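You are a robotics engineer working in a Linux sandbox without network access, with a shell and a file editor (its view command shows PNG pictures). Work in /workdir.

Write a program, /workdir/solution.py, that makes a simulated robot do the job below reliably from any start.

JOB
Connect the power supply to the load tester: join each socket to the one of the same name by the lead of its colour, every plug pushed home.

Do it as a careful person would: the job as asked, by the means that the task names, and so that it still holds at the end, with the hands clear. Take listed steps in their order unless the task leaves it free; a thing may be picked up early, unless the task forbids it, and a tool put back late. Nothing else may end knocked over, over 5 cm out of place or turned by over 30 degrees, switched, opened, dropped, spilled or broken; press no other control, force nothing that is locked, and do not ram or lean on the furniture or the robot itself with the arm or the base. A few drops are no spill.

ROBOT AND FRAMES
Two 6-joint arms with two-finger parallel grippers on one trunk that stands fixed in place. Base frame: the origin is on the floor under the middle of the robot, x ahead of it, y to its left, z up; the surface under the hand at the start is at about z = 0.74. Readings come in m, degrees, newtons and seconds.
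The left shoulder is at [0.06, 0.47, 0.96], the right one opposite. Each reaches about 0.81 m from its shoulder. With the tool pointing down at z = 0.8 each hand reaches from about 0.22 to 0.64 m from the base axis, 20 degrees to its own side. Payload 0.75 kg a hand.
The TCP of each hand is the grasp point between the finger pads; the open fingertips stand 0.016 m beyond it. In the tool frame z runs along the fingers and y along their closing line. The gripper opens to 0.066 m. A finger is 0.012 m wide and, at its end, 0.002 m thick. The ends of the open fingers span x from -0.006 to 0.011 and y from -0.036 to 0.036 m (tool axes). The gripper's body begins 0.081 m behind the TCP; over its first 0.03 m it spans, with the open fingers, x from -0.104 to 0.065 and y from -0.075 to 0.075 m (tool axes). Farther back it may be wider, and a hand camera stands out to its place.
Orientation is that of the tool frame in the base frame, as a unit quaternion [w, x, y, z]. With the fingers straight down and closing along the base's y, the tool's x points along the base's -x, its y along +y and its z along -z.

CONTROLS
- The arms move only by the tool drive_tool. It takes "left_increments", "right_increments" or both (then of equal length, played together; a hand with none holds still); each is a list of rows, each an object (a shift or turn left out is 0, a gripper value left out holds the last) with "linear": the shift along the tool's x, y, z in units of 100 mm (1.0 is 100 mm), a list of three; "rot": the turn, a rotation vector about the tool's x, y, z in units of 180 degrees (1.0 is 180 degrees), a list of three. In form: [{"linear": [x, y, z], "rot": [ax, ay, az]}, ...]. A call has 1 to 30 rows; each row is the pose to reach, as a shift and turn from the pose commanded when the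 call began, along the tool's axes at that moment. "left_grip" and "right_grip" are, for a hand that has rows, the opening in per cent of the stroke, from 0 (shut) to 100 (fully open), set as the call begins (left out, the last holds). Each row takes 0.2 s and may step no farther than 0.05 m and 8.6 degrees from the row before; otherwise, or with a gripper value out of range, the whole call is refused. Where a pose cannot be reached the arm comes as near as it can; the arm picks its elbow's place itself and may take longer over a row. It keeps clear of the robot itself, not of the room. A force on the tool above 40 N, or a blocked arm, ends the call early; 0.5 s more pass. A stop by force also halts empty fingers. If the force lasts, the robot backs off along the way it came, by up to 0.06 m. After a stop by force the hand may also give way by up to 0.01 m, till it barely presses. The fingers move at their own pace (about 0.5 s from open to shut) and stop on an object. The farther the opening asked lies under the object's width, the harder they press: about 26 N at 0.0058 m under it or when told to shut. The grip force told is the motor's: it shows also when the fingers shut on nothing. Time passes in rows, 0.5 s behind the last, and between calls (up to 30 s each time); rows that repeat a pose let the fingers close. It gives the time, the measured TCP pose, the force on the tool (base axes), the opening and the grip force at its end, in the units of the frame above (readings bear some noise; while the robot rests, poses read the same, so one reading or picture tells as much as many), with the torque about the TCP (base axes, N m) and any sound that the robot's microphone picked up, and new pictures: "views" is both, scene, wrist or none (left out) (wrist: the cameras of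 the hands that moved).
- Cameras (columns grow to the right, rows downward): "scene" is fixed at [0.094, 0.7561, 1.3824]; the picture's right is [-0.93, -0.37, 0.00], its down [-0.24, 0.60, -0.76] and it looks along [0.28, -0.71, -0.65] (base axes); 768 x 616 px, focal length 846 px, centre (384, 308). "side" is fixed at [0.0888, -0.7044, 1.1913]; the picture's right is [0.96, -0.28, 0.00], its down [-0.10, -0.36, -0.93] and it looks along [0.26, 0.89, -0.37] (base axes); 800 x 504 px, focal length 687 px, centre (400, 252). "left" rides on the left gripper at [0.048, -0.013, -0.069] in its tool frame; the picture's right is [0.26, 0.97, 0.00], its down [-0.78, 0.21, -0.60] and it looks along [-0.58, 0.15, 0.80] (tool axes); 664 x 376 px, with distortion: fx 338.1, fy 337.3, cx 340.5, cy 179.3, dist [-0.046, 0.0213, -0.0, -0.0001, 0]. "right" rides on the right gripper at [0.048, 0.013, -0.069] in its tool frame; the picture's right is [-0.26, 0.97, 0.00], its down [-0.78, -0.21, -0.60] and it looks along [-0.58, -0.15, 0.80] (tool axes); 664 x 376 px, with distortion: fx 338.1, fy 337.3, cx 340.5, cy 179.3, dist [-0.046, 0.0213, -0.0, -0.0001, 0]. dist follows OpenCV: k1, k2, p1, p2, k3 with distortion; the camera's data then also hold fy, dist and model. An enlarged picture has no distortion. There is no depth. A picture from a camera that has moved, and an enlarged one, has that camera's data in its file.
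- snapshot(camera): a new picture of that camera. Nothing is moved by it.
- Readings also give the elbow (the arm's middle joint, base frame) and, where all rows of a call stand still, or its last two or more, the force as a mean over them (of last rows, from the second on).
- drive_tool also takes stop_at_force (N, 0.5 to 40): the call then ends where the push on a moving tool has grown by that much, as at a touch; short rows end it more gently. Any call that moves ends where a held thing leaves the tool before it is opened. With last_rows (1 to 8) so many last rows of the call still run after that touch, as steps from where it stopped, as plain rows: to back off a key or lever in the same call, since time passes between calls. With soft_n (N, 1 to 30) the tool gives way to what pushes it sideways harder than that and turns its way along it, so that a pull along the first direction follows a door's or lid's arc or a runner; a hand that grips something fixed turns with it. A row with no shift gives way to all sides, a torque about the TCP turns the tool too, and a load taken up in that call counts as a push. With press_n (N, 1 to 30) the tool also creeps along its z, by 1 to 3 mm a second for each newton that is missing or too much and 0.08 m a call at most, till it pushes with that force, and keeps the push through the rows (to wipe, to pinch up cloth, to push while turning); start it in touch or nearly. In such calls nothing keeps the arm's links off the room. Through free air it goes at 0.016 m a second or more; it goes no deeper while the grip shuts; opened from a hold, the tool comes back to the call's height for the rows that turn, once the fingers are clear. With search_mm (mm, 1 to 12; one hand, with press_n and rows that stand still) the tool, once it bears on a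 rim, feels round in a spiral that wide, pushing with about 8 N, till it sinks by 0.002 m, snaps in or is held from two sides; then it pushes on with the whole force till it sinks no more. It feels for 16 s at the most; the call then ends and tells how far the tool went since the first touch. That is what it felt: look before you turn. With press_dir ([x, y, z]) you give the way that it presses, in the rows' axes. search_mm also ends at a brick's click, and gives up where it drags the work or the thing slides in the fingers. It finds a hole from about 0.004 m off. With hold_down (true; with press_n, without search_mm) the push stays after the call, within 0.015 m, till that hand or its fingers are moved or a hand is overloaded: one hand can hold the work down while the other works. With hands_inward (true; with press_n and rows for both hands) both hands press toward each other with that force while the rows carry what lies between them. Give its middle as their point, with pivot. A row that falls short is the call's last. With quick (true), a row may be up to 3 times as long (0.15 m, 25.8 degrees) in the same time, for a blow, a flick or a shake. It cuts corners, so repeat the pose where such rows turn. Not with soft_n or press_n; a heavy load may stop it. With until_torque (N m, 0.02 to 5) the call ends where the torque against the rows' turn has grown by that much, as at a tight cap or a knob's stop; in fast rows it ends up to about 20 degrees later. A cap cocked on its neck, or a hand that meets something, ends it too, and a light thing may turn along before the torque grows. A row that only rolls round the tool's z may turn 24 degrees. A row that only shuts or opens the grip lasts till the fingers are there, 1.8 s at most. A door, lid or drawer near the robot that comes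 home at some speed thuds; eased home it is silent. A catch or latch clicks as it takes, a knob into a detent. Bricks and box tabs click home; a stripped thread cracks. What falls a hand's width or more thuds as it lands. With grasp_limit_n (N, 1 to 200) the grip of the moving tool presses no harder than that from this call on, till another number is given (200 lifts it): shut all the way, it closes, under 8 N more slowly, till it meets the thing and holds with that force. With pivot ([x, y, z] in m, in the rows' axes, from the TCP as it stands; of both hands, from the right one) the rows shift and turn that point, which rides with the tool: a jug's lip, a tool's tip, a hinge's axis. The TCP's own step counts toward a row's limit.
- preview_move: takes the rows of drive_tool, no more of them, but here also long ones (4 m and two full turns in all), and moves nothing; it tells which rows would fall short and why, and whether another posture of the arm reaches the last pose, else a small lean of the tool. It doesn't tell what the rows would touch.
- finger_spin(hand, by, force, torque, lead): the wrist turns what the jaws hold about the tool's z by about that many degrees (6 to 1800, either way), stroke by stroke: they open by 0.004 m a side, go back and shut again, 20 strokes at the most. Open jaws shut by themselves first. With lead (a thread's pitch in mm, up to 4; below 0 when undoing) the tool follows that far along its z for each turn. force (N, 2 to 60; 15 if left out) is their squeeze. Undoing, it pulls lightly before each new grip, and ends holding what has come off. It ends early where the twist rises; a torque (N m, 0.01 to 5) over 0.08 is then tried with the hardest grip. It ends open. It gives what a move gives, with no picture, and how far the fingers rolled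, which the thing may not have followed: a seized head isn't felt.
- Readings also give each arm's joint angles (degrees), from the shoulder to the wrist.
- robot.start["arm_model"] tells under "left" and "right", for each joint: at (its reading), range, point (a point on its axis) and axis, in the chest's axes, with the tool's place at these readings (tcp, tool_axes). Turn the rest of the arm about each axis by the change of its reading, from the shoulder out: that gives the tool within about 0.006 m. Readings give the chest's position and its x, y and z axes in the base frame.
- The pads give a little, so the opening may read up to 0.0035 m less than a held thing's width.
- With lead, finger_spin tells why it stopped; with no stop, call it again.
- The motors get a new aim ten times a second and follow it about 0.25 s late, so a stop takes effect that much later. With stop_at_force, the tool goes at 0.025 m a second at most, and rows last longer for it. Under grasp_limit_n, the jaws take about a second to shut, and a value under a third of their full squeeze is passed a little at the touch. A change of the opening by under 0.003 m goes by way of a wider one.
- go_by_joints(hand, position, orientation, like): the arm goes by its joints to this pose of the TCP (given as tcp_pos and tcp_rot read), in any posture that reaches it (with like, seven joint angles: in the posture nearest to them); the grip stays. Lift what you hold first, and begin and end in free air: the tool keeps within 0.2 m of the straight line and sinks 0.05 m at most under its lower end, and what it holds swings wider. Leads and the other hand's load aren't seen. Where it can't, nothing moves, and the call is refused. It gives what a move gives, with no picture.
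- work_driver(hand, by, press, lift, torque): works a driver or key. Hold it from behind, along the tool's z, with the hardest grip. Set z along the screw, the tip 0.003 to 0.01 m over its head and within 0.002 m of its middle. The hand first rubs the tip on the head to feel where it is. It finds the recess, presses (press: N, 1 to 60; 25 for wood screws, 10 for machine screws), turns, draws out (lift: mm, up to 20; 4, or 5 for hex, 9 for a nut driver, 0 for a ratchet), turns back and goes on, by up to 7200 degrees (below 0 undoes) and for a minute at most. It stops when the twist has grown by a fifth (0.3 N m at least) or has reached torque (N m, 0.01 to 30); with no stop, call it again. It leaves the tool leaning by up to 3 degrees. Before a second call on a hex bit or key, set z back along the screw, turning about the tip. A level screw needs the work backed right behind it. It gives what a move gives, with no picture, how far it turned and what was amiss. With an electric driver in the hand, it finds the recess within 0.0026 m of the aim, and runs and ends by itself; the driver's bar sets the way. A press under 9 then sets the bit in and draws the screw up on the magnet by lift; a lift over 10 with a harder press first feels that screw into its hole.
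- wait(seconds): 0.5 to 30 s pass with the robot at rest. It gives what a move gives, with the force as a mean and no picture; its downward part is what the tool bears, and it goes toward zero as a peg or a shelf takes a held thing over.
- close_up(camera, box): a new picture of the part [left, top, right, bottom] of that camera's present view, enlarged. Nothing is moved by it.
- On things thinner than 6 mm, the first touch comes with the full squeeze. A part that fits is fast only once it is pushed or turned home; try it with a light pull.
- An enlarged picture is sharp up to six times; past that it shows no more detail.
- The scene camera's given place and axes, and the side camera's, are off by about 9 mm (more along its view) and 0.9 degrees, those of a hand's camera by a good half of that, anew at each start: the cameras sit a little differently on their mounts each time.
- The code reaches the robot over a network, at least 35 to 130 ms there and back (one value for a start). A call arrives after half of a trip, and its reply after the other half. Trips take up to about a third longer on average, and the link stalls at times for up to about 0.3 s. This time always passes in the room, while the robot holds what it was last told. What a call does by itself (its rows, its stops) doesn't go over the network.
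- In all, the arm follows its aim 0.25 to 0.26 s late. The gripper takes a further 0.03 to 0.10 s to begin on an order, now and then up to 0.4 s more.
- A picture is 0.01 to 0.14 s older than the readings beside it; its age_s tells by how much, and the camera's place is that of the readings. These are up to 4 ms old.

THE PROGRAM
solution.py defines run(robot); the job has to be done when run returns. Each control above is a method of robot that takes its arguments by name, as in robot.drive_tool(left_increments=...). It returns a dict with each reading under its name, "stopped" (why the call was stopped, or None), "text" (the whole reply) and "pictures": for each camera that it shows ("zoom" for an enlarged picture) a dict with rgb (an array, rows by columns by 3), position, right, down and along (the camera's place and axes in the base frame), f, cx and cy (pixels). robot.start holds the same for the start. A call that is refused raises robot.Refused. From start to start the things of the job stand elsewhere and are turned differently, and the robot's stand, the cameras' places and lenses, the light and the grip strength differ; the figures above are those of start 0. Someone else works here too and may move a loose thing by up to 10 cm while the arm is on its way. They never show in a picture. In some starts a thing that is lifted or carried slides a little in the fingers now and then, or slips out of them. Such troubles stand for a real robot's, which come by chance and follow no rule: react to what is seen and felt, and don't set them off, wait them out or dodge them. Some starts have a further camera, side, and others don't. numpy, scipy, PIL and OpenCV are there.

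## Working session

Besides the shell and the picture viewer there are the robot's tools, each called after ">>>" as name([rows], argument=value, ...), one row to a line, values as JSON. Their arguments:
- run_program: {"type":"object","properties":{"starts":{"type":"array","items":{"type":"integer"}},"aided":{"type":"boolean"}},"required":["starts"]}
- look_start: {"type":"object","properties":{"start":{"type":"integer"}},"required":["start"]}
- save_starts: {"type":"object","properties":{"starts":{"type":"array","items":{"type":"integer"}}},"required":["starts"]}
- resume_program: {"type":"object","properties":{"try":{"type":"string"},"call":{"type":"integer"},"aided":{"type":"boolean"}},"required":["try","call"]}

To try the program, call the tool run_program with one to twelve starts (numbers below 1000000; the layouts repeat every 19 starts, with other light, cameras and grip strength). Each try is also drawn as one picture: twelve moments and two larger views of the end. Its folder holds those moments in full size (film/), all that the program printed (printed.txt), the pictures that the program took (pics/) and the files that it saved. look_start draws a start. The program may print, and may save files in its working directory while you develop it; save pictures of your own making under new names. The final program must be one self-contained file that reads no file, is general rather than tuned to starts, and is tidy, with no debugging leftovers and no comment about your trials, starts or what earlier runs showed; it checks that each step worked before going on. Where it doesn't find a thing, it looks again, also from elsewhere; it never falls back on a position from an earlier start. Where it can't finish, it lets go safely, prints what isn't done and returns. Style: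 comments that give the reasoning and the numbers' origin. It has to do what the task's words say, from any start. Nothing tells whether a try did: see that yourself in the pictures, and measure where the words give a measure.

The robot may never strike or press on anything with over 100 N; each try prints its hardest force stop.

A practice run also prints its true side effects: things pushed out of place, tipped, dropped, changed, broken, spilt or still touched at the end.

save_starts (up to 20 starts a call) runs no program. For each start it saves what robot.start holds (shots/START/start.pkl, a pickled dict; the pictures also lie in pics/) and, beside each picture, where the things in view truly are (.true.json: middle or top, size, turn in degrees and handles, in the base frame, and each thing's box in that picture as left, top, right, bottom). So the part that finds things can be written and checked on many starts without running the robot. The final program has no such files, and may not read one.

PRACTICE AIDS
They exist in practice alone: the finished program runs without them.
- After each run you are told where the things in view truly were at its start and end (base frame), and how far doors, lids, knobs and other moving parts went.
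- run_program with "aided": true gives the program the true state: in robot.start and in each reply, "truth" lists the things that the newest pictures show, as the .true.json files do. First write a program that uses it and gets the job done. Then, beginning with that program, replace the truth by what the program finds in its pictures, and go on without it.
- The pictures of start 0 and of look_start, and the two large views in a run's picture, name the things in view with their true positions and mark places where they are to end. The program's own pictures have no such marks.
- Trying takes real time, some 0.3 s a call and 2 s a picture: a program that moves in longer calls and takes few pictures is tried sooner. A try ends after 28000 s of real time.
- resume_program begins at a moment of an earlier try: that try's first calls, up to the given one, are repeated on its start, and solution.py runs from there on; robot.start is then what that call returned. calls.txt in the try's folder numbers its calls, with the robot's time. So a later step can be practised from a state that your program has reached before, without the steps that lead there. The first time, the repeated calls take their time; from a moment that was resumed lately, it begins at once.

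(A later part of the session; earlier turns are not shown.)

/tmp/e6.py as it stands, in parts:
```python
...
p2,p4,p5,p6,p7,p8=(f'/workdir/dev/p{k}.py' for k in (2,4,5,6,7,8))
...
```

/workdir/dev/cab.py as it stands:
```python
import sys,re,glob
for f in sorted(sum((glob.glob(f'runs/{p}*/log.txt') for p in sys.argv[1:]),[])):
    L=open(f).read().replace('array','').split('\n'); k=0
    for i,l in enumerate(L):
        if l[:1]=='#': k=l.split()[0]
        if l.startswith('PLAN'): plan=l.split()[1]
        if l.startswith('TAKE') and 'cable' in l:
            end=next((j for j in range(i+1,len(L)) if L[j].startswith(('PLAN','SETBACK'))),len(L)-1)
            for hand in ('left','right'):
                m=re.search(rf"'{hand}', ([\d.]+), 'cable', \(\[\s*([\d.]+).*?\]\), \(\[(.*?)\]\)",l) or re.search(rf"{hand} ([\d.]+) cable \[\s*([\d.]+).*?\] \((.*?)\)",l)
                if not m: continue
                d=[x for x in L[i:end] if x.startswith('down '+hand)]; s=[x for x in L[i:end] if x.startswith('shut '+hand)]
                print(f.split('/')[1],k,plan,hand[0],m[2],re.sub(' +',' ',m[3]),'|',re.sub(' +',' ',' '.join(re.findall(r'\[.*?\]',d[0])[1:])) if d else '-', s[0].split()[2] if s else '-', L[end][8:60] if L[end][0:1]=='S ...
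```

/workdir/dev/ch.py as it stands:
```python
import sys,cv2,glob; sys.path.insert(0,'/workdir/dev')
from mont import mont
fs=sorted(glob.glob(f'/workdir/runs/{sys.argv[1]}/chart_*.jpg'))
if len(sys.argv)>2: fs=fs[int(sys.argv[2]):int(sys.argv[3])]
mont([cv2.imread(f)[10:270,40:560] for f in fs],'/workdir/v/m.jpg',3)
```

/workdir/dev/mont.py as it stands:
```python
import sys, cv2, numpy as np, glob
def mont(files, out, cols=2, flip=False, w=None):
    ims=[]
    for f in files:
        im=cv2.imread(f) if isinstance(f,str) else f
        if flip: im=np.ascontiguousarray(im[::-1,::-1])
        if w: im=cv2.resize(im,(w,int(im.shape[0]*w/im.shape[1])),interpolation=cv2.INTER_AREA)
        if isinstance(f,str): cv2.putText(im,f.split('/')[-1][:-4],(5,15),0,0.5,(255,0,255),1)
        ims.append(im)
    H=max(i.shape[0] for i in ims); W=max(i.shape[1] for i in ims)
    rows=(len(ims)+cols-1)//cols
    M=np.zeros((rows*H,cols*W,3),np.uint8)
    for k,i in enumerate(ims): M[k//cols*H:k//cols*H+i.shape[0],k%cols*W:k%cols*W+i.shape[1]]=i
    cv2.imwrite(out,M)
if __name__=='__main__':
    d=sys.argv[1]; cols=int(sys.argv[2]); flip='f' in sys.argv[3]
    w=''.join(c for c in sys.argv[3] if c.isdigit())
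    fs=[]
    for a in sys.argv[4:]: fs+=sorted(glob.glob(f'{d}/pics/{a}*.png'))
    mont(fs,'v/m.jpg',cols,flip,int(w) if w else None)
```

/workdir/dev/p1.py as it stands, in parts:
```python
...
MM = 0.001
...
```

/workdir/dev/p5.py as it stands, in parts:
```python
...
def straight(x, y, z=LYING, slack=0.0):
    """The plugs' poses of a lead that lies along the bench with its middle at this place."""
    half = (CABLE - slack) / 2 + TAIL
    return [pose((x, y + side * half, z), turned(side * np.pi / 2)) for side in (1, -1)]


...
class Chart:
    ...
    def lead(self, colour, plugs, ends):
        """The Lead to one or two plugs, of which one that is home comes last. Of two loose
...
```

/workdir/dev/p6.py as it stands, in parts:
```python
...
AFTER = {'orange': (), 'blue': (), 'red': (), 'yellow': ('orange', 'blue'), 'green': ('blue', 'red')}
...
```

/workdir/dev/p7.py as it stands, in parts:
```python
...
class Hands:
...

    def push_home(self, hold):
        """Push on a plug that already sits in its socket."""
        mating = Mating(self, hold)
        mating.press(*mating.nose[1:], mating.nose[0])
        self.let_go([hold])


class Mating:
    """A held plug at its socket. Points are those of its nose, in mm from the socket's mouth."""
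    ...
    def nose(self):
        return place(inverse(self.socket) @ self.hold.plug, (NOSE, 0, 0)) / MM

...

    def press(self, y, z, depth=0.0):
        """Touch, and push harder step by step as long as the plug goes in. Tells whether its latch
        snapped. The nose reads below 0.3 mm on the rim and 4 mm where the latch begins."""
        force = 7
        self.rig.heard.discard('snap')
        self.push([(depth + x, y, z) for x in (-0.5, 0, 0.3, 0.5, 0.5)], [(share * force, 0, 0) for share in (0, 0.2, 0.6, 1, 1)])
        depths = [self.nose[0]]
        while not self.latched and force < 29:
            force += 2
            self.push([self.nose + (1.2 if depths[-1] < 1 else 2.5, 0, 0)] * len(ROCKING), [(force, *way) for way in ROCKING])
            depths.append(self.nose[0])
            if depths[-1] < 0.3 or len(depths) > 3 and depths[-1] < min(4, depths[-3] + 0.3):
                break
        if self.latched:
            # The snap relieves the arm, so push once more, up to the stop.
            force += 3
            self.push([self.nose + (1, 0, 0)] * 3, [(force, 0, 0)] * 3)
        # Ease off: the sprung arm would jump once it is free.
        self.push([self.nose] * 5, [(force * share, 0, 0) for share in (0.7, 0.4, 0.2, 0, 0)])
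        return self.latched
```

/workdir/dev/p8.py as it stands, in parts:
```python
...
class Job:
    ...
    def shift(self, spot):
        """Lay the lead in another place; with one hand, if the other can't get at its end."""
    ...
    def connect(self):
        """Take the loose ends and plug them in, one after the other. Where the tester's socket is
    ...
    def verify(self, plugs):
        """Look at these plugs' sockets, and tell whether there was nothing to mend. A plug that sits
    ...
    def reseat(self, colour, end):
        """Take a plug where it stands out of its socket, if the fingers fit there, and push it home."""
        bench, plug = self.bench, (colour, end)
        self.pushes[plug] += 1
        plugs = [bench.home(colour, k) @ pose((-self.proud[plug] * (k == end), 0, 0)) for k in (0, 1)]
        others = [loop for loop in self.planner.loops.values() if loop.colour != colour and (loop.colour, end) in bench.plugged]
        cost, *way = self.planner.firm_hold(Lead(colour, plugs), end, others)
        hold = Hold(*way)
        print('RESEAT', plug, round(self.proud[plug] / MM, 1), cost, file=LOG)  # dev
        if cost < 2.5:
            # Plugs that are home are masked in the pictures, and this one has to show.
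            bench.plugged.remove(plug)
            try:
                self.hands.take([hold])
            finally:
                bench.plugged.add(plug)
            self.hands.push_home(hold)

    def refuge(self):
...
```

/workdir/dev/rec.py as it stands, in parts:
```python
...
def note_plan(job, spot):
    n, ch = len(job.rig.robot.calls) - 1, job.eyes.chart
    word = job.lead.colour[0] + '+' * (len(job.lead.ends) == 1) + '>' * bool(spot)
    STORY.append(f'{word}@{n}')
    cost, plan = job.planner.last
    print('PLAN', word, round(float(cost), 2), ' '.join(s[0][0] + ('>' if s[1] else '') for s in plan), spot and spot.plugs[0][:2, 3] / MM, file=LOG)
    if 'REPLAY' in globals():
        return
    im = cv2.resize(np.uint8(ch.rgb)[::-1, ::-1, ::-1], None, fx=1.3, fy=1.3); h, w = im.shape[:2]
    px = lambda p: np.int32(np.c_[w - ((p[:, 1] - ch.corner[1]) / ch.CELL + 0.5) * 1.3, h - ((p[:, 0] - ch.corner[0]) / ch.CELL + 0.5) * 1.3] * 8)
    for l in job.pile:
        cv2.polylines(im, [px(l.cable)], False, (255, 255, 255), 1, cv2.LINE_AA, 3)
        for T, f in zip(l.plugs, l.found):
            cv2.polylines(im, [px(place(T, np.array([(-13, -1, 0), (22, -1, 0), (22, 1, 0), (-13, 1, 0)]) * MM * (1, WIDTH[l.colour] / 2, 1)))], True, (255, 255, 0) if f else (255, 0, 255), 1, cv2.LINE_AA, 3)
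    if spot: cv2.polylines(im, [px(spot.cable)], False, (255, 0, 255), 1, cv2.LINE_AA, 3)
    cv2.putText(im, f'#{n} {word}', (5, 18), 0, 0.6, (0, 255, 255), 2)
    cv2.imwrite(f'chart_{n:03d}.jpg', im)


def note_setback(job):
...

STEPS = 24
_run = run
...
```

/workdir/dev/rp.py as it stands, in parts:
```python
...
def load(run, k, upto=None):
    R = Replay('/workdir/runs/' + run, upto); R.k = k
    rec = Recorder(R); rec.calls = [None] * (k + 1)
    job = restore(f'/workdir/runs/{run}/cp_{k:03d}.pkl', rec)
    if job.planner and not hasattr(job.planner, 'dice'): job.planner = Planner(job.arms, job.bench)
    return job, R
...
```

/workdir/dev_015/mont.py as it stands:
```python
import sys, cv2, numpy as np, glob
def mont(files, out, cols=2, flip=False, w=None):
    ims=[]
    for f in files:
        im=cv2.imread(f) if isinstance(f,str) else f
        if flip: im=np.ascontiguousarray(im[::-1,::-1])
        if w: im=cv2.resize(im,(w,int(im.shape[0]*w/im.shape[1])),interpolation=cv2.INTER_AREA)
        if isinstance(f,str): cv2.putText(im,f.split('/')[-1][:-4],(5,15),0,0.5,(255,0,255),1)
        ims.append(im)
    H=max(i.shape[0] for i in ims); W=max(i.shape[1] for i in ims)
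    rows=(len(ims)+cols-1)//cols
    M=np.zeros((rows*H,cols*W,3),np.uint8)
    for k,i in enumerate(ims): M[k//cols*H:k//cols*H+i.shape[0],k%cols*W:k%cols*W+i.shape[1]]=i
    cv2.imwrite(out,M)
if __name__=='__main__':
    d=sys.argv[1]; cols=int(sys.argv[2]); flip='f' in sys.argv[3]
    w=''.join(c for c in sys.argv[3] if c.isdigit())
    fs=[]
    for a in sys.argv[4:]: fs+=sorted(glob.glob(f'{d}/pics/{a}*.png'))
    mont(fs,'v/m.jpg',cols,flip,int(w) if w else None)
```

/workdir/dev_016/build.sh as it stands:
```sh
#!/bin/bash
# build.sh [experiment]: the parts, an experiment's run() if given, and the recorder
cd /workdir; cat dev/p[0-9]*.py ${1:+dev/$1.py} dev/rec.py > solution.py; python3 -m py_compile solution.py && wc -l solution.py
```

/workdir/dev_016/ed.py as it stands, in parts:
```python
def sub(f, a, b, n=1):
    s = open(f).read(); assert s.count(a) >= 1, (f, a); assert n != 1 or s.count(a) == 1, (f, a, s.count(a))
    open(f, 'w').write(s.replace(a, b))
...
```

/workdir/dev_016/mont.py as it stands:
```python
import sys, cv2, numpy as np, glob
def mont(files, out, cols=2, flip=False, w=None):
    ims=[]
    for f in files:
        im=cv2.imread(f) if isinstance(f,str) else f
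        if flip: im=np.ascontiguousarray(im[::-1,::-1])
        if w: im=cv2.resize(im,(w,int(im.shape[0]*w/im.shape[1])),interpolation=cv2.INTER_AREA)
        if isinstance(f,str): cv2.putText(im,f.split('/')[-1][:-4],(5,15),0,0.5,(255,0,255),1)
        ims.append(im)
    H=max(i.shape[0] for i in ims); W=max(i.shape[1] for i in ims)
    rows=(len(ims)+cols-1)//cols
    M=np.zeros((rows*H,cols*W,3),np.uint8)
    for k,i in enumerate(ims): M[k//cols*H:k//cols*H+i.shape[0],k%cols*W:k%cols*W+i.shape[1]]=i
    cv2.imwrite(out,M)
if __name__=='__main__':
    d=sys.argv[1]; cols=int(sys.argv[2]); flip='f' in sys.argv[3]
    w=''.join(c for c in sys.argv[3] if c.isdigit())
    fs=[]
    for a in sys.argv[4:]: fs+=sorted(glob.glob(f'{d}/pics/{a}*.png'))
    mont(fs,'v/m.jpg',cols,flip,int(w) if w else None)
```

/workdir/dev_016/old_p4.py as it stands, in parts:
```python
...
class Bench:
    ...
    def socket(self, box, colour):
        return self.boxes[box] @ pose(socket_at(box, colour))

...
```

```bash
cd /workdir; python3 - <<'E'
import sys; sys.path.insert(0,'dev')
from ed import *
sub('dev/p7.py','''    def push_home(self, hold):
        """Push on a plug that already sits in its socket."""
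        mating = Mating(self, hold)
        mating.press(*mating.nose[1:], mating.nose[0])
''','''    def push_home(self, hold, most):
        """Push on a plug that already sits in its socket, with `most` N at the most."""
        mating = Mating(self, hold)
        mating.press(*mating.nose[1:], mating.nose[0], most)
''')
sub('dev/p7.py','def press(self, y, z, depth=0.0):','def press(self, y, z, depth=0.0, most=27):')
sub('dev/p7.py','while not self.latched and force < 29:','while not self.latched and force < most:')
sub('dev/p8.py','''            self.hands.push_home(hold)
''','''            # Behind its latch it only needs setting straight.
            self.hands.push_home(hold, 13 if self.proud[plug] < 3 * MM else 23)
''')
sub('dev/p8.py','''        if spot:
            self.shift(spot)
        else:
            self.connect()
''','''        # The plugs that this lead is about to bar the fingers from have their last chance now.
        barred = {(colour, 0) for colour in AFTER[self.lead.colour]}
        if spot:
            self.shift(spot)
        elif not barred or self.verify(barred):
            self.connect()
''')
sub('dev/rec.py','STEPS = 24','STEPS = 28')
E
cat dev/t29.py; bash dev/build.sh
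```

```text
"""t29.py run:cp ... : survey and plan from a checkpoint"""
import sys; A=sys.argv[1:]; sys.argv=['x']; exec(open('/workdir/dev/rp.py').read())
for a in A:
    run,k=a.split(':'); job,R=load(run,int(k)); LOG.truncate(0); LOG.seek(0)
    def stop(holds): raise Over
    job.hands.take=stop; t=time.time()
    try: job.step()
    except Over: pass
    print(a,round(time.time()-t),'pluggers',''.join(job.planner.plugger(c,1).hand[0] for c in COLOURS),'pile',''.join(l.colour[0] for l in job.pile))
    print(*[l.replace('array','') for l in LOG.getvalue().split('\n') if l[:4] in('PLAN','TAKE')],sep='\n')
2178 solution.py
```

>>> run_program(starts=[0,2,4,8,11,13], aided=true)

```text
start 0: the program ran to its end; ended at 851 s after 327 calls; force stops 0; side effects: none; picture: runs/019_start0/film.png
truly, at the start (base frame, m): orange test lead middle [0.228, 0.101, 0.744]; orange block plug middle [0.236, 0.322, 0.746], turned -2.0 degrees; orange block plug middle [0.22, -0.12, 0.746], turned 178.0 degrees; blue test lead middle [0.322, 0.131, 0.744]; blue block plug middle [0.37, 0.347, 0.746], turned -13.0 degrees; blue block plug middle [0.274, -0.084, 0.746], turned 167.0 degrees; red test lead middle [0.341, 0.032, 0.746]; red block plug middle [0.312, 0.251, 0.747], turned 11.0 degrees; red block plug middle [0.354, -0.188, 0.746], turned -178.0 degrees; yellow test lead middle [0.451, 0.016, 0.744]; yellow block plug middle [0.458, 0.237, 0.746], turned -1.0 degrees; yellow block plug middle [0.432, -0.204, 0.746], turned 172.0 degrees; green test lead middle [0.44, 0.098, 0.746]; green block plug middle [0.43, 0.319, 0.746], turned 0.0 degrees; green block plug middle [0.458, -0.122, 0.747], turned -175.0 degrees
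truly, at the end (base frame, m): orange test lead middle [0.351, 0.182, 0.761]; orange block plug middle [0.457, 0.291, 0.767], turned -90.0 degrees; orange block plug middle [0.457, 0.073, 0.769], turned -90.0 degrees; blue test lead middle [0.362, 0.104, 0.753]; blue block plug middle [0.457, 0.239, 0.766], turned -90.0 degrees; blue block plug middle [0.457, -0.031, 0.768], turned -90.0 degrees; red test lead middle [0.378, 0.033, 0.755]; red block plug middle [0.457, 0.193, 0.766], turned -89.0 degrees; red block plug middle [0.457, -0.127, 0.768], turned -91.0 degrees; yellow test lead middle [0.355, 0.139, 0.774]; yellow block plug middle [0.457, 0.259, 0.802], turned -90.0 degrees; yellow block plug middle [0.457, 0.017, 0.768], turned -90.0 degrees; green test lead middle [0.369, 0.07, 0.769]; green block plug middle [0.457, 0.215, 0.802], turned -90.0 degrees; green block plug middle [0.457, -0.077, 0.768], turned -90.0 degrees; one key cap middle [0.5, 0.538, 0.754], turned -90.0 degrees
All ten plugs are home.
r>@21 b>@40 g>@58 y>@76 r@94 b@135 g@172 o>@212 o@228 o+@259 y@287 t 851.4

start 2: the program ran to its end; ended at 798 s after 314 calls; force stops 0; side effects: none; picture: runs/019_start2/film.png
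truly, at the start (base frame, m): orange test lead middle [0.281, 0.045, 0.744]; orange block plug middle [0.271, 0.266, 0.746], turned 3.0 degrees; orange block plug middle [0.292, -0.175, 0.746], turned -177.0 degrees; blue test lead middle [0.404, 0.138, 0.744]; blue block plug middle [0.453, 0.353, 0.747], turned -12.0 degrees; blue block plug middle [0.357, -0.078, 0.75], turned 168.0 degrees; red test lead middle [0.354, -0.028, 0.744]; red block plug middle [0.375, 0.192, 0.746], turned -6.0 degrees; red block plug middle [0.335, -0.248, 0.746], turned 174.0 degrees; yellow test lead middle [0.504, -0.025, 0.744]; yellow block plug middle [0.505, 0.196, 0.746], turned 1.0 degrees; yellow block plug middle [0.499, -0.246, 0.746], turned 179.0 degrees; green test lead middle [0.471, 0.092, 0.744]; green block plug middle [0.489, 0.313, 0.746], turned -5.0 degrees; green block plug middle [0.452, -0.128, 0.746], turned 175.0 degrees
truly, at the end (base frame, m): orange test lead middle [0.401, 0.132, 0.758]; orange block plug middle [0.507, 0.241, 0.766], turned -90.0 degrees; orange block plug middle [0.507, 0.023, 0.768], turned -90.0 degrees; blue test lead middle [0.412, 0.054, 0.753]; blue block plug middle [0.507, 0.189, 0.766], turned -90.0 degrees; blue block plug middle [0.507, -0.081, 0.768], turned -90.0 degrees; red test lead middle [0.427, -0.017, 0.759]; red block plug middle [0.507, 0.143, 0.766], turned -90.0 degrees; red block plug middle [0.507, -0.177, 0.768], turned -91.0 degrees; yellow test lead middle [0.406, 0.089, 0.774]; yellow block plug middle [0.507, 0.209, 0.802], turned -90.0 degrees; yellow block plug middle [0.507, -0.033, 0.768], turned -90.0 degrees; green test lead middle [0.42, 0.02, 0.769]; green block plug middle [0.507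, 0.165, 0.802], turned -90.0 degrees; green block plug middle [0.507, -0.127, 0.768], turned -90.0 degrees; one key cap middle [0.55, 0.488, 0.754], turned -90.0 degrees
All ten plugs are home.
b>@20 o>@37 y>@55 g>@74 b@95 r@134 g@173 o@212 o+@247 y@272 t 798.5

start 4: the program ran to its end; ended at 838 s after 316 calls; force stops 0; side effects: none; picture: runs/019_start4/film.png
truly, at the start (base frame, m): orange test lead middle [0.266, 0.095, 0.744]; orange block plug middle [0.265, 0.316, 0.746], turned 0.0 degrees; orange block plug middle [0.266, -0.126, 0.746], turned -180.0 degrees; blue test lead middle [0.409, 0.131, 0.744]; blue block plug middle [0.49, 0.336, 0.746], turned -21.0 degrees; blue block plug middle [0.318, -0.07, 0.746], turned 153.0 degrees; red test lead middle [0.374, 0.004, 0.746]; red block plug middle [0.365, 0.224, 0.746], turned 1.0 degrees; red block plug middle [0.397, -0.216, 0.746], turned -171.0 degrees; yellow test lead middle [0.476, 0.123, 0.748]; yellow block plug middle [0.419, 0.336, 0.747], turned 18.0 degrees; yellow block plug middle [0.508, -0.094, 0.747], turned -177.0 degrees; green test lead middle [0.486, 0.031, 0.744]; green block plug middle [0.487, 0.251, 0.746], turned 6.0 degrees; green block plug middle [0.459, -0.188, 0.746], turned 171.0 degrees
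truly, at the end (base frame, m): orange test lead middle [0.401, 0.132, 0.754]; orange block plug middle [0.507, 0.241, 0.766], turned -90.0 degrees; orange block plug middle [0.507, 0.023, 0.768], turned -90.0 degrees; blue test lead middle [0.411, 0.054, 0.759]; blue block plug middle [0.507, 0.189, 0.766], turned -90.0 degrees; blue block plug middle [0.507, -0.081, 0.768], turned -90.0 degrees; red test lead middle [0.428, -0.017, 0.757]; red block plug middle [0.507, 0.143, 0.766], turned -89.0 degrees; red block plug middle [0.507, -0.177, 0.768], turned -91.0 degrees; yellow test lead middle [0.405, 0.09, 0.774]; yellow block plug middle [0.507, 0.209, 0.802], turned -90.0 degrees; yellow block plug middle [0.507, -0.033, 0.769], turned -91.0 degrees; green test lead middle [0.417, 0.02, 0.776]; green block plug middle [0.507, 0.165, 0.802], turned -90.0 degrees; green block plug middle [0.507, -0.127, 0.769], turned -91.0 degrees; one key cap middle [0.55, 0.488, 0.754], turned -90.0 degrees
All ten plugs are home.
y>@20 g>@37 r@55 o@92 o+@124 y>@149 g>@169 b@188 y@227 g@275 t 838.1

start 8: the program ran to its end; ended at 683 s after 282 calls; force stops 0; side effects: none; picture: runs/019_start8/film.png
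truly, at the start (base frame, m): orange test lead middle [0.275, 0.0, 0.744]; orange block plug middle [0.259, 0.22, 0.746], turned 4.0 degrees; orange block plug middle [0.29, -0.221, 0.746], turned -176.0 degrees; blue test lead middle [0.346, 0.128, 0.744]; blue block plug middle [0.372, 0.348, 0.746], turned -7.0 degrees; blue block plug middle [0.32, -0.091, 0.746], turned 173.0 degrees; red test lead middle [0.384, -0.017, 0.744]; red block plug middle [0.376, 0.203, 0.746], turned 2.0 degrees; red block plug middle [0.393, -0.238, 0.746], turned -178.0 degrees; yellow test lead middle [0.414, 0.055, 0.744]; yellow block plug middle [0.411, 0.276, 0.746], turned 1.0 degrees; yellow block plug middle [0.417, -0.166, 0.746], turned -179.0 degrees; green test lead middle [0.5, 0.099, 0.744]; green block plug middle [0.489, 0.319, 0.746], turned 9.0 degrees; green block plug middle [0.49, -0.122, 0.746], turned 176.0 degrees
truly, at the end (base frame, m): orange test lead middle [0.401, 0.132, 0.761]; orange block plug middle [0.507, 0.241, 0.766], turned -90.0 degrees; orange block plug middle [0.507, 0.023, 0.769], turned -90.0 degrees; blue test lead middle [0.412, 0.054, 0.753]; blue block plug middle [0.507, 0.189, 0.766], turned -89.0 degrees; blue block plug middle [0.507, -0.081, 0.768], turned -90.0 degrees; red test lead middle [0.426, -0.015, 0.759]; red block plug middle [0.507, 0.143, 0.766], turned -89.0 degrees; red block plug middle [0.506, -0.176, 0.768], turned -93.0 degrees; yellow test lead middle [0.406, 0.089, 0.775]; yellow block plug middle [0.507, 0.209, 0.802], turned -90.0 degrees; yellow block plug middle [0.507, -0.033, 0.769], turned -90.0 degrees; green test lead middle [0.419, 0.02, 0.77]; green block plug middle [0.507, 0.165, 0.802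], turned -89.0 degrees; green block plug middle [0.507, -0.127, 0.768], turned -90.0 degrees; one key cap middle [0.55, 0.488, 0.754], turned -90.0 degrees
All ten plugs are home.
g>@21 b@40 y>@75 r@95 g@134 o@177 o+@210 y@238 t 683.0

start 11: the program ran to its end; ended at 738 s after 291 calls; force stops 0; side effects: none; picture: runs/019_start11/film.png
truly, at the start (base frame, m): orange test lead middle [0.292, 0.134, 0.744]; orange block plug middle [0.311, 0.354, 0.746], turned -3.0 degrees; orange block plug middle [0.286, -0.086, 0.746], turned -174.0 degrees; blue test lead middle [0.33, 0.064, 0.744]; blue block plug middle [0.291, 0.28, 0.747], turned 16.0 degrees; blue block plug middle [0.331, -0.155, 0.746], turned 175.0 degrees; red test lead middle [0.388, -0.003, 0.744]; red block plug middle [0.438, 0.21, 0.75], turned -20.0 degrees; red block plug middle [0.388, -0.221, 0.746], turned -170.0 degrees; yellow test lead middle [0.435, 0.11, 0.744]; yellow block plug middle [0.459, 0.33, 0.746], turned -4.0 degrees; yellow block plug middle [0.414, -0.11, 0.746], turned 176.0 degrees; green test lead middle [0.401, 0.032, 0.748]; green block plug middle [0.256, 0.197, 0.747], turned 47.0 degrees; green block plug middle [0.508, -0.158, 0.746], turned -159.0 degrees
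truly, at the end (base frame, m): orange test lead middle [0.401, 0.132, 0.755]; orange block plug middle [0.507, 0.241, 0.766], turned -90.0 degrees; orange block plug middle [0.507, 0.023, 0.769], turned -90.0 degrees; blue test lead middle [0.412, 0.054, 0.754]; blue block plug middle [0.507, 0.189, 0.766], turned -90.0 degrees; blue block plug middle [0.507, -0.081, 0.768], turned -90.0 degrees; red test lead middle [0.427, -0.016, 0.763]; red block plug middle [0.507, 0.143, 0.766], turned -90.0 degrees; red block plug middle [0.507, -0.177, 0.768], turned -91.0 degrees; yellow test lead middle [0.407, 0.089, 0.77]; yellow block plug middle [0.507, 0.209, 0.802], turned -90.0 degrees; yellow block plug middle [0.507, -0.033, 0.768], turned -90.0 degrees; green test lead middle [0.418, 0.019, 0.776]; green block plug middle [0.507, 0.165, 0.802], turned -89.0 degrees; green block plug middle [0.507, -0.127, 0.768], turned -90.0 degrees; one key cap middle [0.55, 0.488, 0.754], turned -90.0 degrees
Setback: the right hand has no proper hold on the blue lead.
All ten plugs are home.
g>@21 b>@40 !49 r>@61 b@80 o@116 o+@145 y@172 r@212 g@252 t 738.1

start 13: the program ran to its end; ended at 761 s after 298 calls; force stops 0; side effects: none; picture: runs/019_start13/film.png
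truly, at the start (base frame, m): orange test lead middle [0.247, -0.085, 0.744]; orange block plug middle [0.258, 0.135, 0.746], turned -3.0 degrees; orange block plug middle [0.236, -0.306, 0.746], turned 177.0 degrees; blue test lead middle [0.408, 0.025, 0.747]; blue block plug middle [0.371, 0.243, 0.746], turned 8.0 degrees; blue block plug middle [0.454, -0.191, 0.747], turned -167.0 degrees; red test lead middle [0.346, -0.059, 0.744]; red block plug middle [0.336, 0.162, 0.746], turned 4.0 degrees; red block plug middle [0.363, -0.279, 0.746], turned -174.0 degrees; yellow test lead middle [0.428, 0.066, 0.744]; yellow block plug middle [0.476, 0.282, 0.746], turned -10.0 degrees; yellow block plug middle [0.375, -0.148, 0.746], turned 167.0 degrees; green test lead middle [0.419, -0.05, 0.746]; green block plug middle [0.367, 0.162, 0.747], turned 111.0 degrees; green block plug middle [0.425, -0.27, 0.747], turned -92.0 degrees; one key cap middle [0.5, 0.438, 0.754], turned -90.0 degrees
truly, at the end (base frame, m): orange test lead middle [0.37, 0.067, 0.761]; orange block plug middle [0.457, 0.191, 0.766], turned -91.0 degrees; orange block plug middle [0.457, -0.027, 0.768], turned -90.0 degrees; blue test lead middle [0.368, -0.002, 0.757]; blue block plug middle [0.457, 0.138, 0.766], turned -88.0 degrees; blue block plug middle [0.457, -0.131, 0.768], turned -91.0 degrees; red test lead middle [0.375, -0.061, 0.757]; red block plug middle [0.456, 0.092, 0.766], turned -87.0 degrees; red block plug middle [0.457, -0.226, 0.768], turned -92.0 degrees; yellow test lead middle [0.355, 0.038, 0.778]; yellow block plug middle [0.457, 0.159, 0.802], turned -90.0 degrees; yellow block plug middle [0.457, -0.083, 0.768], turned -90.0 degrees; green test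 lead middle [0.368, -0.031, 0.773]; green block plug middle [0.457, 0.115, 0.802], turned 91.0 degrees; green block plug middle [0.457, -0.177, 0.768], turned 89.0 degrees; one key cap middle [0.5, 0.438, 0.754], turned -90.0 degrees
All ten plugs are home.
g>@21 b@38 r>@75 o>@91 o@109 y>@145 r@165 g>@203 g@219 y@259 t 761.2
```

```bash
cd /workdir; cat dev/tr.py | head -20; python3 - <<'E'
import pickle,numpy as np
C=pickle.load(open('runs/019_start13/calls.pkl','rb'))
last=None
for k,(n,kw,r) in enumerate(C):
    if isinstance(r,dict) and r.get('truth'):
        g=[t for t in (r['truth']['things'] if isinstance(r['truth'],dict) else r['truth']) if 'green block' in str(t.get('name'))]
        s=str([{a:b for a,b in t.items() if a not in('name','box','boxes')} for t in g])
        if g and (last is None or k in (21,26,30,34,37,203,208,212,216,219,225,230,258)): print(k,s[:420])
        last=s
E
```

```text
"""tr.py run colour: the true poses of that colour's plugs, whenever they changed"""
import pickle,sys,numpy as np
C=pickle.load(open(f'/workdir/runs/{sys.argv[1]}/calls.pkl','rb')); last={}
lo,hi=(int(sys.argv[3]),int(sys.argv[4])) if len(sys.argv)>3 else (0,9999)
for k,c in enumerate(C):
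    if not isinstance(c[2],dict) or not lo<=k<=hi: continue
    out=[]
    for t in c[2].get('truth') or []:
        if sys.argv[2] in t['name'] and 'plug' in t['name']:
            v=(*np.round(np.array(t['centre'])*1000).astype(int).tolist(), int(t['yaw']), t['tilt'])
            key=v[1]>100
            if last.get(key)!=v: out.append(v); last[key]=v
    if out: print(k,*out,end='; ')
print()
0 [{'centre': [0.367, 0.162, 0.747], 'size': [0.013, 0.013, 0.044], 'yaw': 111.0, 'tilt': 88, 'foot_top_z': [0.74, 0.754]}, {'centre': [0.425, -0.27, 0.747], 'size': [0.013, 0.013, 0.044], 'yaw': -92.0, 'tilt': 92, 'foot_top_z': [0.74, 0.754]}]
21 [{'centre': [0.367, 0.162, 0.747], 'size': [0.013, 0.013, 0.044], 'yaw': 111.0, 'tilt': 88, 'foot_top_z': [0.74, 0.754]}, {'centre': [0.425, -0.27, 0.747], 'size': [0.013, 0.013, 0.044], 'yaw': -92.0, 'tilt': 92, 'foot_top_z': [0.74, 0.754]}]
26 [{'centre': [0.367, 0.162, 0.747], 'size': [0.013, 0.013, 0.044], 'yaw': 111.0, 'tilt': 88, 'foot_top_z': [0.74, 0.754]}, {'centre': [0.425, -0.27, 0.747], 'size': [0.013, 0.013, 0.044], 'yaw': -92.0, 'tilt': 92, 'foot_top_z': [0.74, 0.754]}]
30 [{'centre': [0.29, 0.187, 0.807], 'size': [0.013, 0.013, 0.044], 'yaw': 179.0, 'tilt': 90, 'foot_top_z': [0.8, 0.814]}, {'centre': [0.284, -0.245, 0.81], 'size': [0.013, 0.013, 0.044], 'yaw': 89.0, 'tilt': 89, 'foot_top_z': [0.803, 0.817]}]
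34 [{'centre': [0.29, 0.189, 0.747], 'size': [0.013, 0.013, 0.044], 'yaw': 97.0, 'tilt': 88, 'foot_top_z': [0.74, 0.755]}, {'centre': [0.281, -0.249, 0.747], 'size': [0.013, 0.013, 0.044], 'yaw': -98.0, 'tilt': 92, 'foot_top_z': [0.74, 0.754]}]
37 [{'centre': [0.29, 0.189, 0.747], 'size': [0.013, 0.013, 0.044], 'yaw': 97.0, 'tilt': 88, 'foot_top_z': [0.74, 0.755]}, {'centre': [0.281, -0.249, 0.747], 'size': [0.013, 0.013, 0.044], 'yaw': -98.0, 'tilt': 92, 'foot_top_z': [0.74, 0.754]}]
203 [{'centre': [0.347, 0.126, 0.749], 'size': [0.013, 0.013, 0.044], 'yaw': 119.0, 'tilt': 81, 'foot_top_z': [0.739, 0.759]}, {'centre': [0.21, -0.274, 0.748], 'size': [0.013, 0.013, 0.044], 'yaw': 55.0, 'tilt': 85, 'foot_top_z': [0.739, 0.756]}]
208 [{'centre': [0.347, 0.126, 0.749], 'size': [0.013, 0.013, 0.044], 'yaw': 119.0, 'tilt': 82, 'foot_top_z': [0.739, 0.759]}, {'centre': [0.21, -0.274, 0.748], 'size': [0.013, 0.013, 0.044], 'yaw': 55.0, 'tilt': 85, 'foot_top_z': [0.739, 0.756]}]
212 [{'centre': [0.291, 0.109, 0.75], 'size': [0.013, 0.013, 0.044], 'yaw': -138.0, 'tilt': 86, 'foot_top_z': [0.74, 0.761]}, {'centre': [0.296, -0.247, 0.756], 'size': [0.013, 0.013, 0.044], 'yaw': -25.0, 'tilt': 82, 'foot_top_z': [0.745, 0.768]}]
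216 [{'centre': [0.304, 0.116, 0.747], 'size': [0.013, 0.013, 0.044], 'yaw': -149.0, 'tilt': 86, 'foot_top_z': [0.739, 0.755]}, {'centre': [0.286, -0.292, 0.762], 'size': [0.013, 0.013, 0.044], 'yaw': -32.0, 'tilt': 93, 'foot_top_z': [0.754, 0.771]}]
219 [{'centre': [0.327, 0.124, 0.747], 'size': [0.013, 0.013, 0.044], 'yaw': -164.0, 'tilt': 87, 'foot_top_z': [0.74, 0.755]}, {'centre': [0.292, -0.304, 0.747], 'size': [0.013, 0.013, 0.044], 'yaw': -21.0, 'tilt': 91, 'foot_top_z': [0.74, 0.753]}]
225 [{'centre': [0.33, 0.125, 0.747], 'size': [0.013, 0.013, 0.044], 'yaw': -166.0, 'tilt': 87, 'foot_top_z': [0.739, 0.755]}, {'centre': [0.292, -0.305, 0.747], 'size': [0.013, 0.013, 0.044], 'yaw': -21.0, 'tilt': 91, 'foot_top_z': [0.74, 0.753]}]
230 [{'centre': [0.329, 0.124, 0.767], 'size': [0.013, 0.013, 0.044], 'yaw': -166.0, 'tilt': 87, 'foot_top_z': [0.759, 0.775]}, {'centre': [0.292, -0.303, 0.767], 'size': [0.013, 0.013, 0.044], 'yaw': -21.0, 'tilt': 90, 'foot_top_z': [0.761, 0.774]}]
258 [{'centre': [0.457, 0.115, 0.802], 'size': [0.013, 0.013, 0.044], 'yaw': 91.0, 'tilt': 91, 'foot_top_z': [0.795, 0.809]}, {'centre': [0.457, -0.177, 0.768], 'size': [0.013, 0.013, 0.044], 'yaw': 89.0, 'tilt': 90, 'foot_top_z': [0.761, 0.775]}]
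```

View /workdir/runs/019_start13/film.png

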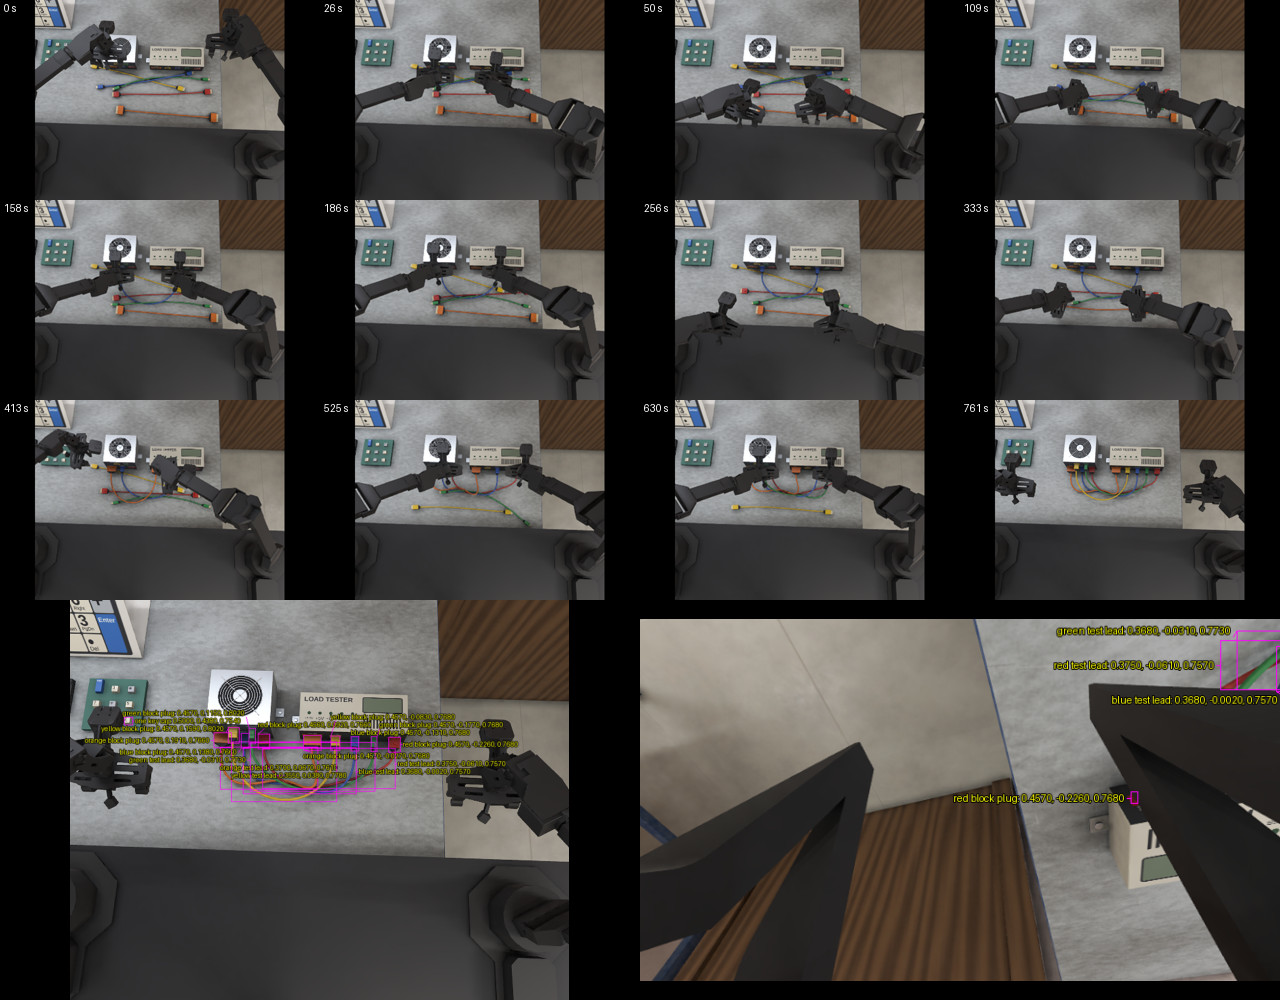

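```bash
cd /workdir; python3 - <<'E'
import pickle,numpy as np,glob
for f in sorted(glob.glob('runs/01[2-9]*/calls.pkl')):
    C=pickle.load(open(f,'rb')); L=open(f.replace('calls.pkl','log.txt')).read()
    out=[];first=None
    for k,(n,kw,r) in enumerate(C):
        if isinstance(r,dict) and r.get('truth'):
            g=[t for t in r['truth'] if 'green block' in t['name']]
            if len(g)==2:
                last=[(int(t['yaw']),t['tilt'],round(t['centre'][0],3)) for t in g]; first=first or last
    if first: print(f.split('/')[1],first,last,L.count('try green'),L.count('HOME green'))
E
python3 - <<'E'
import json,glob
for s in range(19):
    fs=glob.glob(f'/workdir/shots/{s}/pics/*scene*.true.json')
    if not fs: continue
    T=json.load(open(fs[0])); T=T if isinstance(T,list) else T.get('things',T)
    print(s,[(t['name'][0],int(t['yaw'])) for t in T if 'plug' in t['name'] and t['name'][0] in 'gb'])
E
```

```text
012_start5 [(-3, 90, 0.436), (177, 90, 0.413)] [(-3, 90, 0.436), (177, 90, 0.413)] 0 0
013_start1 [(-1, 90, 0.509), (179, 90, 0.505)] [(-1, 90, 0.509), (179, 90, 0.505)] 0 0
013_start12 [(-1, 90, 0.452), (179, 90, 0.444)] [(-90, 90, 0.507), (-168, 89, 0.354)] 0 0
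013_start4 [(6, 90, 0.487), (171, 90, 0.459)] [(6, 90, 0.487), (171, 90, 0.459)] 0 0
013_start7 [(2, 90, 0.486), (-178, 90, 0.504)] [(2, 90, 0.486), (-178, 90, 0.504)] 0 0
013_start8 [(9, 90, 0.489), (176, 90, 0.49)] [(9, 90, 0.489), (176, 90, 0.49)] 0 0
013_start9 [(86, 92, 0.419), (92, 92, 0.419)] [(86, 93, 0.419), (92, 92, 0.419)] 0 0
014_start1 [(-1, 90, 0.509), (179, 90, 0.505)] [(-1, 90, 0.509), (179, 90, 0.505)] 0 0
014_start10 [(2, 90, 0.408), (-178, 90, 0.423)] [(-91, 90, 0.438), (-90, 92, 0.436)] 0 0
014_start12 [(-1, 90, 0.452), (179, 90, 0.444)] [(-90, 91, 0.486), (-90, 91, 0.485)] 0 0
014_start2 [(-5, 90, 0.489), (175, 90, 0.452)] [(-5, 90, 0.489), (175, 90, 0.452)] 0 0
014_start6 [(13, 90, 0.389), (-179, 90, 0.419)] [(12, 90, 0.391), (-180, 90, 0.419)] 0 0
014_start9 [(86, 92, 0.419), (92, 92, 0.419)] [(86, 92, 0.419), (92, 92, 0.419)] 0 0
015_start1 [(-1, 90, 0.509), (179, 90, 0.505)] [(14, 90, 0.506), (7, 89, 0.507)] 2 2
015_start10 [(2, 90, 0.408), (-178, 90, 0.423)] [(2, 90, 0.408), (-178, 90, 0.423)] 0 0
015_start9 [(86, 92, 0.419), (92, 92, 0.419)] [(-15, 90, 0.457), (-16, 89, 0.457)] 2 2
016_start0 [(0, 90, 0.43), (-175, 86, 0.458)] [(-88, 91, 0.457), (-94, 90, 0.457)] 2 2
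016_start1 [(-1, 90, 0.509), (179, 90, 0.505)] [(13, 90, 0.289), (178, 99, 0.341)] 0 0
016_start10 [(2, 90, 0.408), (-178, 90, 0.423)] [(-89, 92, 0.457), (-91, 90, 0.457)] 2 2
016_start3 [(-24, 90, 0.443), (176, 90, 0.34)] [(-90, 90, 0.457), (-91, 89, 0.457)] 2 2
016_start4 [(6, 90, 0.487), (171, 90, 0.459)] [(6, 90, 0.487), (171, 90, 0.459)] 0 0
016_start7 [(2, 90, 0.486), (-178, 90, 0.504)] [(13, 90, 0.507), (-29, 89, 0.507)] 2 2
017_start4 [(6, 90, 0.487), (171, 90, 0.459)] [(6, 90, 0.487), (171, 90, 0.459)] 0 0
018_start0 [(0, 90, 0.43), (-175, 86, 0.458)] [(-90, 90, 0.457), (-90, 90, 0.457)] 2 2
018_start1 [(-1, 90, 0.509), (179, 90, 0.505)] [(91, 91, 0.507), (90, 90, 0.507)] 2 2
018_start2 [(-5, 90, 0.489), (175, 90, 0.452)] [(-1, 90, 0.317), (-180, 90, 0.317)] 0 0
018_start4 [(6, 90, 0.487), (171, 90, 0.459)] [(-90, 90, 0.507), (-90, 89, 0.507)] 2 2
018_start5 [(-3, 90, 0.436), (177, 90, 0.413)] [(-89, 90, 0.457), (-90, 90, 0.457)] 2 2
018_start6 [(13, 90, 0.389), (-179, 90, 0.419)] [(-89, 90, 0.457), (-90, 90, 0.457)] 2 2
019_start0 [(0, 90, 0.43), (-175, 86, 0.458)] [(-90, 90, 0.457), (-90, 90, 0.457)] 2 2
019_start11 [(47, 86, 0.256), (-159, 90, 0.508)] [(-89, 90, 0.507), (-90, 89, 0.507)] 2 2
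019_start13 [(111, 88, 0.367), (-92, 92, 0.425)] [(91, 91, 0.457), (89, 90, 0.457)] 2 2
019_start2 [(-5, 90, 0.489), (175, 90, 0.452)] [(-90, 90, 0.507), (-90, 89, 0.507)] 2 2
019_start4 [(6, 90, 0.487), (171, 90, 0.459)] [(-90, 91, 0.507), (-91, 88, 0.507)] 2 2
019_start8 [(9, 90, 0.489), (176, 90, 0.49)] [(-89, 90, 0.507), (-90, 90, 0.507)] 2 2
0 [('b', -13), ('b', 167), ('g', 0), ('g', -175)]
1 [('b', 3), ('b', -177), ('g', -1), ('g', 179)]
2 [('b', -12), ('b', 168), ('g', -5), ('g', 175)]
3 [('b', -9), ('g', -24), ('g', 176)]
4 [('b', -21), ('b', 153), ('g', 6), ('g', 171)]
5 [('b', -4), ('b', 171), ('g', -3), ('g', 177)]
6 [('b', -3), ('b', 177), ('g', 13), ('g', -179)]
7 [('b', -7), ('b', 177), ('g', 2), ('g', -178)]
8 [('b', -7), ('b', 173), ('g', 9), ('g', 176)]
9 [('b', 2), ('b', -178), ('g', 86), ('g', 92)]
10 [('b', 4), ('b', -176), ('g', 2), ('g', -178)]
11 [('b', 16), ('b', 175), ('g', 47), ('g', -159)]
12 [('b', -3), ('b', -179), ('g', -1), ('g', 179)]
13 [('b', 8), ('b', -167), ('g', 111), ('g', -92)]
14 [('b', 1), ('b', -179), ('g', 6), ('g', -174)]
15 [('b', -4), ('b', -179), ('g', 4), ('g', -178)]
16 [('b', 6), ('b', -158), ('g', -3), ('g', 177)]
17 [('b', 5), ('b', 153), ('g', 6), ('g', -174)]
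18 [('b', -6), ('b', 174), ('g', -2), ('g', 178)]
```

```bash
cd /workdir; cat > dev/sumy.py <<'E'
"""sumy.py PREFIX: per run, tries per plug, snap forces, gaps, reseats, box check"""
import sys,re,glob
for f in sorted(glob.glob(f'runs/{sys.argv[1]}*/log.txt')):
    L=open(f).read().split('\n'); out=[]; n=0; F=0
    for l in L:
        if l.startswith('try '): n+=1; pushes=0; seen=False
        if l.startswith('push') and l.endswith('True') and not seen: seen=True; F=int(float(re.findall(r'[-\d.]+',l)[0]))
        if l.startswith('HOME'): w=l.split(); out.append(f"{w[1][0]}{w[2]}:{F}"+(f'x{n}' if n>1 else '')); n=0
        if l.startswith('RESEAT'): out.append('RESEAT'+re.sub(r"[ ']",'',l[7:])[:16])
        if l.startswith('SETBACK'): out.append('!'); 
    b=[l for l in L if l.startswith('boxes')][-1]; v=list(map(float,re.findall(r'-?[\d.]+',b)))
    g=[l for l in L if l.startswith('GAPS')]; g=eval(g[-1][5:]) if g else {}
    print(f.split('/')[1][4:],' '.join(out),f'| dx {v[4]-v[0]:.1f} dy {v[1]-v[5]-272:.1f} | gap {max(g.values(),default=9)} n{len(g)} |',L[-2][:30])
E
python3 dev/sumy.py 019; python3 dev/cab.py 019; python3 dev/dist.py 019_start0 019_start2 019_start4 019_start8 019_start11 019_start13
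```

```text
start0 r0:15 r1:11 b0:11 b1:11 g0:11 g1:11 o0:13 o1:11 y0:11 y1:11 | dx -1.8 dy -0.3 | gap 0.7 n10 | real 1393s, in calls 869s, cal
start11 ! b0:11 b1:13 o0:11 o1:13 y0:11 y1:11 r0:11 r1:13 g0:11 g1:11 | dx 2.7 dy -0.4 | gap 1.4 n10 | real 1177s, in calls 776s, cal
start13 b0:11 b1:13 o0:13 o1:11 r0:11 r1:11 g0:11 g1:11 y0:11 y1:13 | dx 3.9 dy -0.5 | gap 1.1 n10 | real 1319s, in calls 845s, cal
start2 b0:11 b1:13 r0:13 r1:13 g0:11 g1:13 o0:17 o1:11 y0:13 y1:13 | dx 2.0 dy -0.7 | gap 1.2 n10 | real 1257s, in calls 812s, cal
start4 r0:13 r1:11 o0:13 o1:11 b0:13 b1:11 y0:11 y1:13x2 g0:11 g1:11 | dx 1.2 dy -0.5 | gap 1.0 n10 | real 1348s, in calls 859s, cal
start8 b0:11 b1:11 r0:11 r1:11 g0:13 g1:11 o0:13 o1:13 y0:13 y1:15 | dx -0.8 dy -0.3 | gap 1.0 n10 | real 1113s, in calls 747s, cal
019_start0 #58 g> r 36. 6, -35, 180 | [463.8 -82.9 751.2] [-10.8 -8.3 19. ] 5.3 
019_start0 #76 y> l 36. 6, 24, 180 | [464. 211.7 745.8] [-19. 10.1 25.5] 5.2 
019_start0 #212 o> l 36. 6, 18, 0 | [240.8 288.9 743.3] [ 1.1 1.5 17.3] 4.8 
019_start0 #212 o> r 36. 6, -24, 0 | [224.9 -84.7 742.5] [ 2.2 -0.8 10.2] 5.2 
019_start11 #21 g> r 96. 6, 0, 180 | [480.8 -65.4 743. ] [-0.4 -1.6 0.1] 5.1 
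019_start11 #40 b> l 96. 6, 0, 0 | [321.8 190.8 741.3] [-0.2 -0.3 10. ] 4.8 the right hand has no proper hold on the blue lead
019_start11 #61 r> l 56. 6, 0, 0 | [427. 160.8 741.1] [-1.3 -0.3 7.4] 4.7 
019_start13 #75 r> l 36. 6, 0, 0 | [318.9 126.5 741.2] [0.1 0.1 8.9] 4.4 
019_start13 #91 o> r 36. 6, -12, 0 | [ 237.3 -267.8 740.3] [0.1 0.6 2.4] 4.7 
019_start13 #203 g> r 36. 6, -12, 0 | [ 228. -242.4 740.5] [0.7 0.7 0.3] 4.7 
019_start2 #20 b> r 96. -12, 0, 0 | [379. 15.8 742.1] [-2.4 -2.5 1.4] 5.1 
019_start2 #55 y> l 36. 6, 24, 180 | [512.3 159.6 746.8] [-14. 9.8 17.6] 4.8 
019_start4 #20 y> r 56. 6, -24, 180 | [510.3 -36.4 745. ] [-6.7 -7.6 7.4] 5.1 
019_start4 #37 g> l 36. 6, -18, 0 | [492.8 216.4 744.5] [-14.4 6.3 14.4] 4.6 
019_start8 #21 g> r 36. 6, 12, 0 | [499.5 -87.1 743.1] [-3.2 -2.2 2.5] 5.2 
019_start0
019_start2
019_start4
   g1 310:g/HOME+1=-1
019_start8
   r1 146:g/shut+1=-3
   g0 170:g/try+4=1
019_start11
019_start13
   o0 155:y>/shut+2=1 177:r/shut+5=-1
   b0 157:y>/shut+4=4 183:r/try+2=2
   r0 188:r/HOME+2=3
   r1 199:r/HOME+2=-2
```

```bash
cd /workdir; python3 dev/ch.py 019_start13; grep -h "^PLAN\|^TAKE" runs/019_start13/log.txt | cut -c1-150
```

```text
PLAN g> 8.42 g> b> b y> r g o> o y [283.  195.5]
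TAKE left 0.51 plug [ 2.   0.  -1.6] (24, 6, 0) right 0.07 plug [2. 0. 2.] (24, 6, 0)
PLAN b 8.06 b r> y> r g o> o y None
TAKE left 0.00 plug [2. 0. 2.] (24, 0, 0) right 0.00 plug [2. 0. 2.] (24, 0, 0)
PLAN r> 7.99 r> o> o y> r g y [343.  225.5]
TAKE left 0.15 cable [36.   0.   6.5] (6, 0, 0) right 0.00 plug [2. 0. 2.] (24, 0, 0)
PLAN o> 5.83 o> o y> r g y [271.  260.5]
TAKE left 0.19 plug [2. 0. 2.] (12, 6, 0) right 0.31 cable [36.   0.   6.5] (6, -12, 0)
PLAN o 4.57 o y> r g y None
TAKE left 0.00 plug [2. 0. 2.] (24, 0, 0) right 0.00 plug [2. 0. 2.] (24, 0, 0)
PLAN y> 4.43 y> r g y [259.  260.5]
TAKE left 0.19 plug [2. 0. 2.] (12, 0, 180) right 0.11 plug [2. 0. 2.] (24, 0, 0)
PLAN r 4.73 r g> y g None
TAKE left 0.00 plug [2. 0. 2.] (24, 0, 0) right 0.00 plug [2. 0. 2.] (24, 0, 0)
PLAN g> 9.48 g> y g [295.  195.5]
TAKE right 0.31 cable [36.   0.   6.5] (6, -12, 0)
PLAN g 5.78 g y None
TAKE left 1.95 plug [2. 0. 2.] (24, 6, 0) right 0.01 plug [2. 0. 2.] (18, 0, 0)
PLAN y 0.07 y None
TAKE left 0.05 plug [2. 0. 2.] (12, 0, 0) right 0.02 plug [2. 0. 2.] (24, 0, 0)
```

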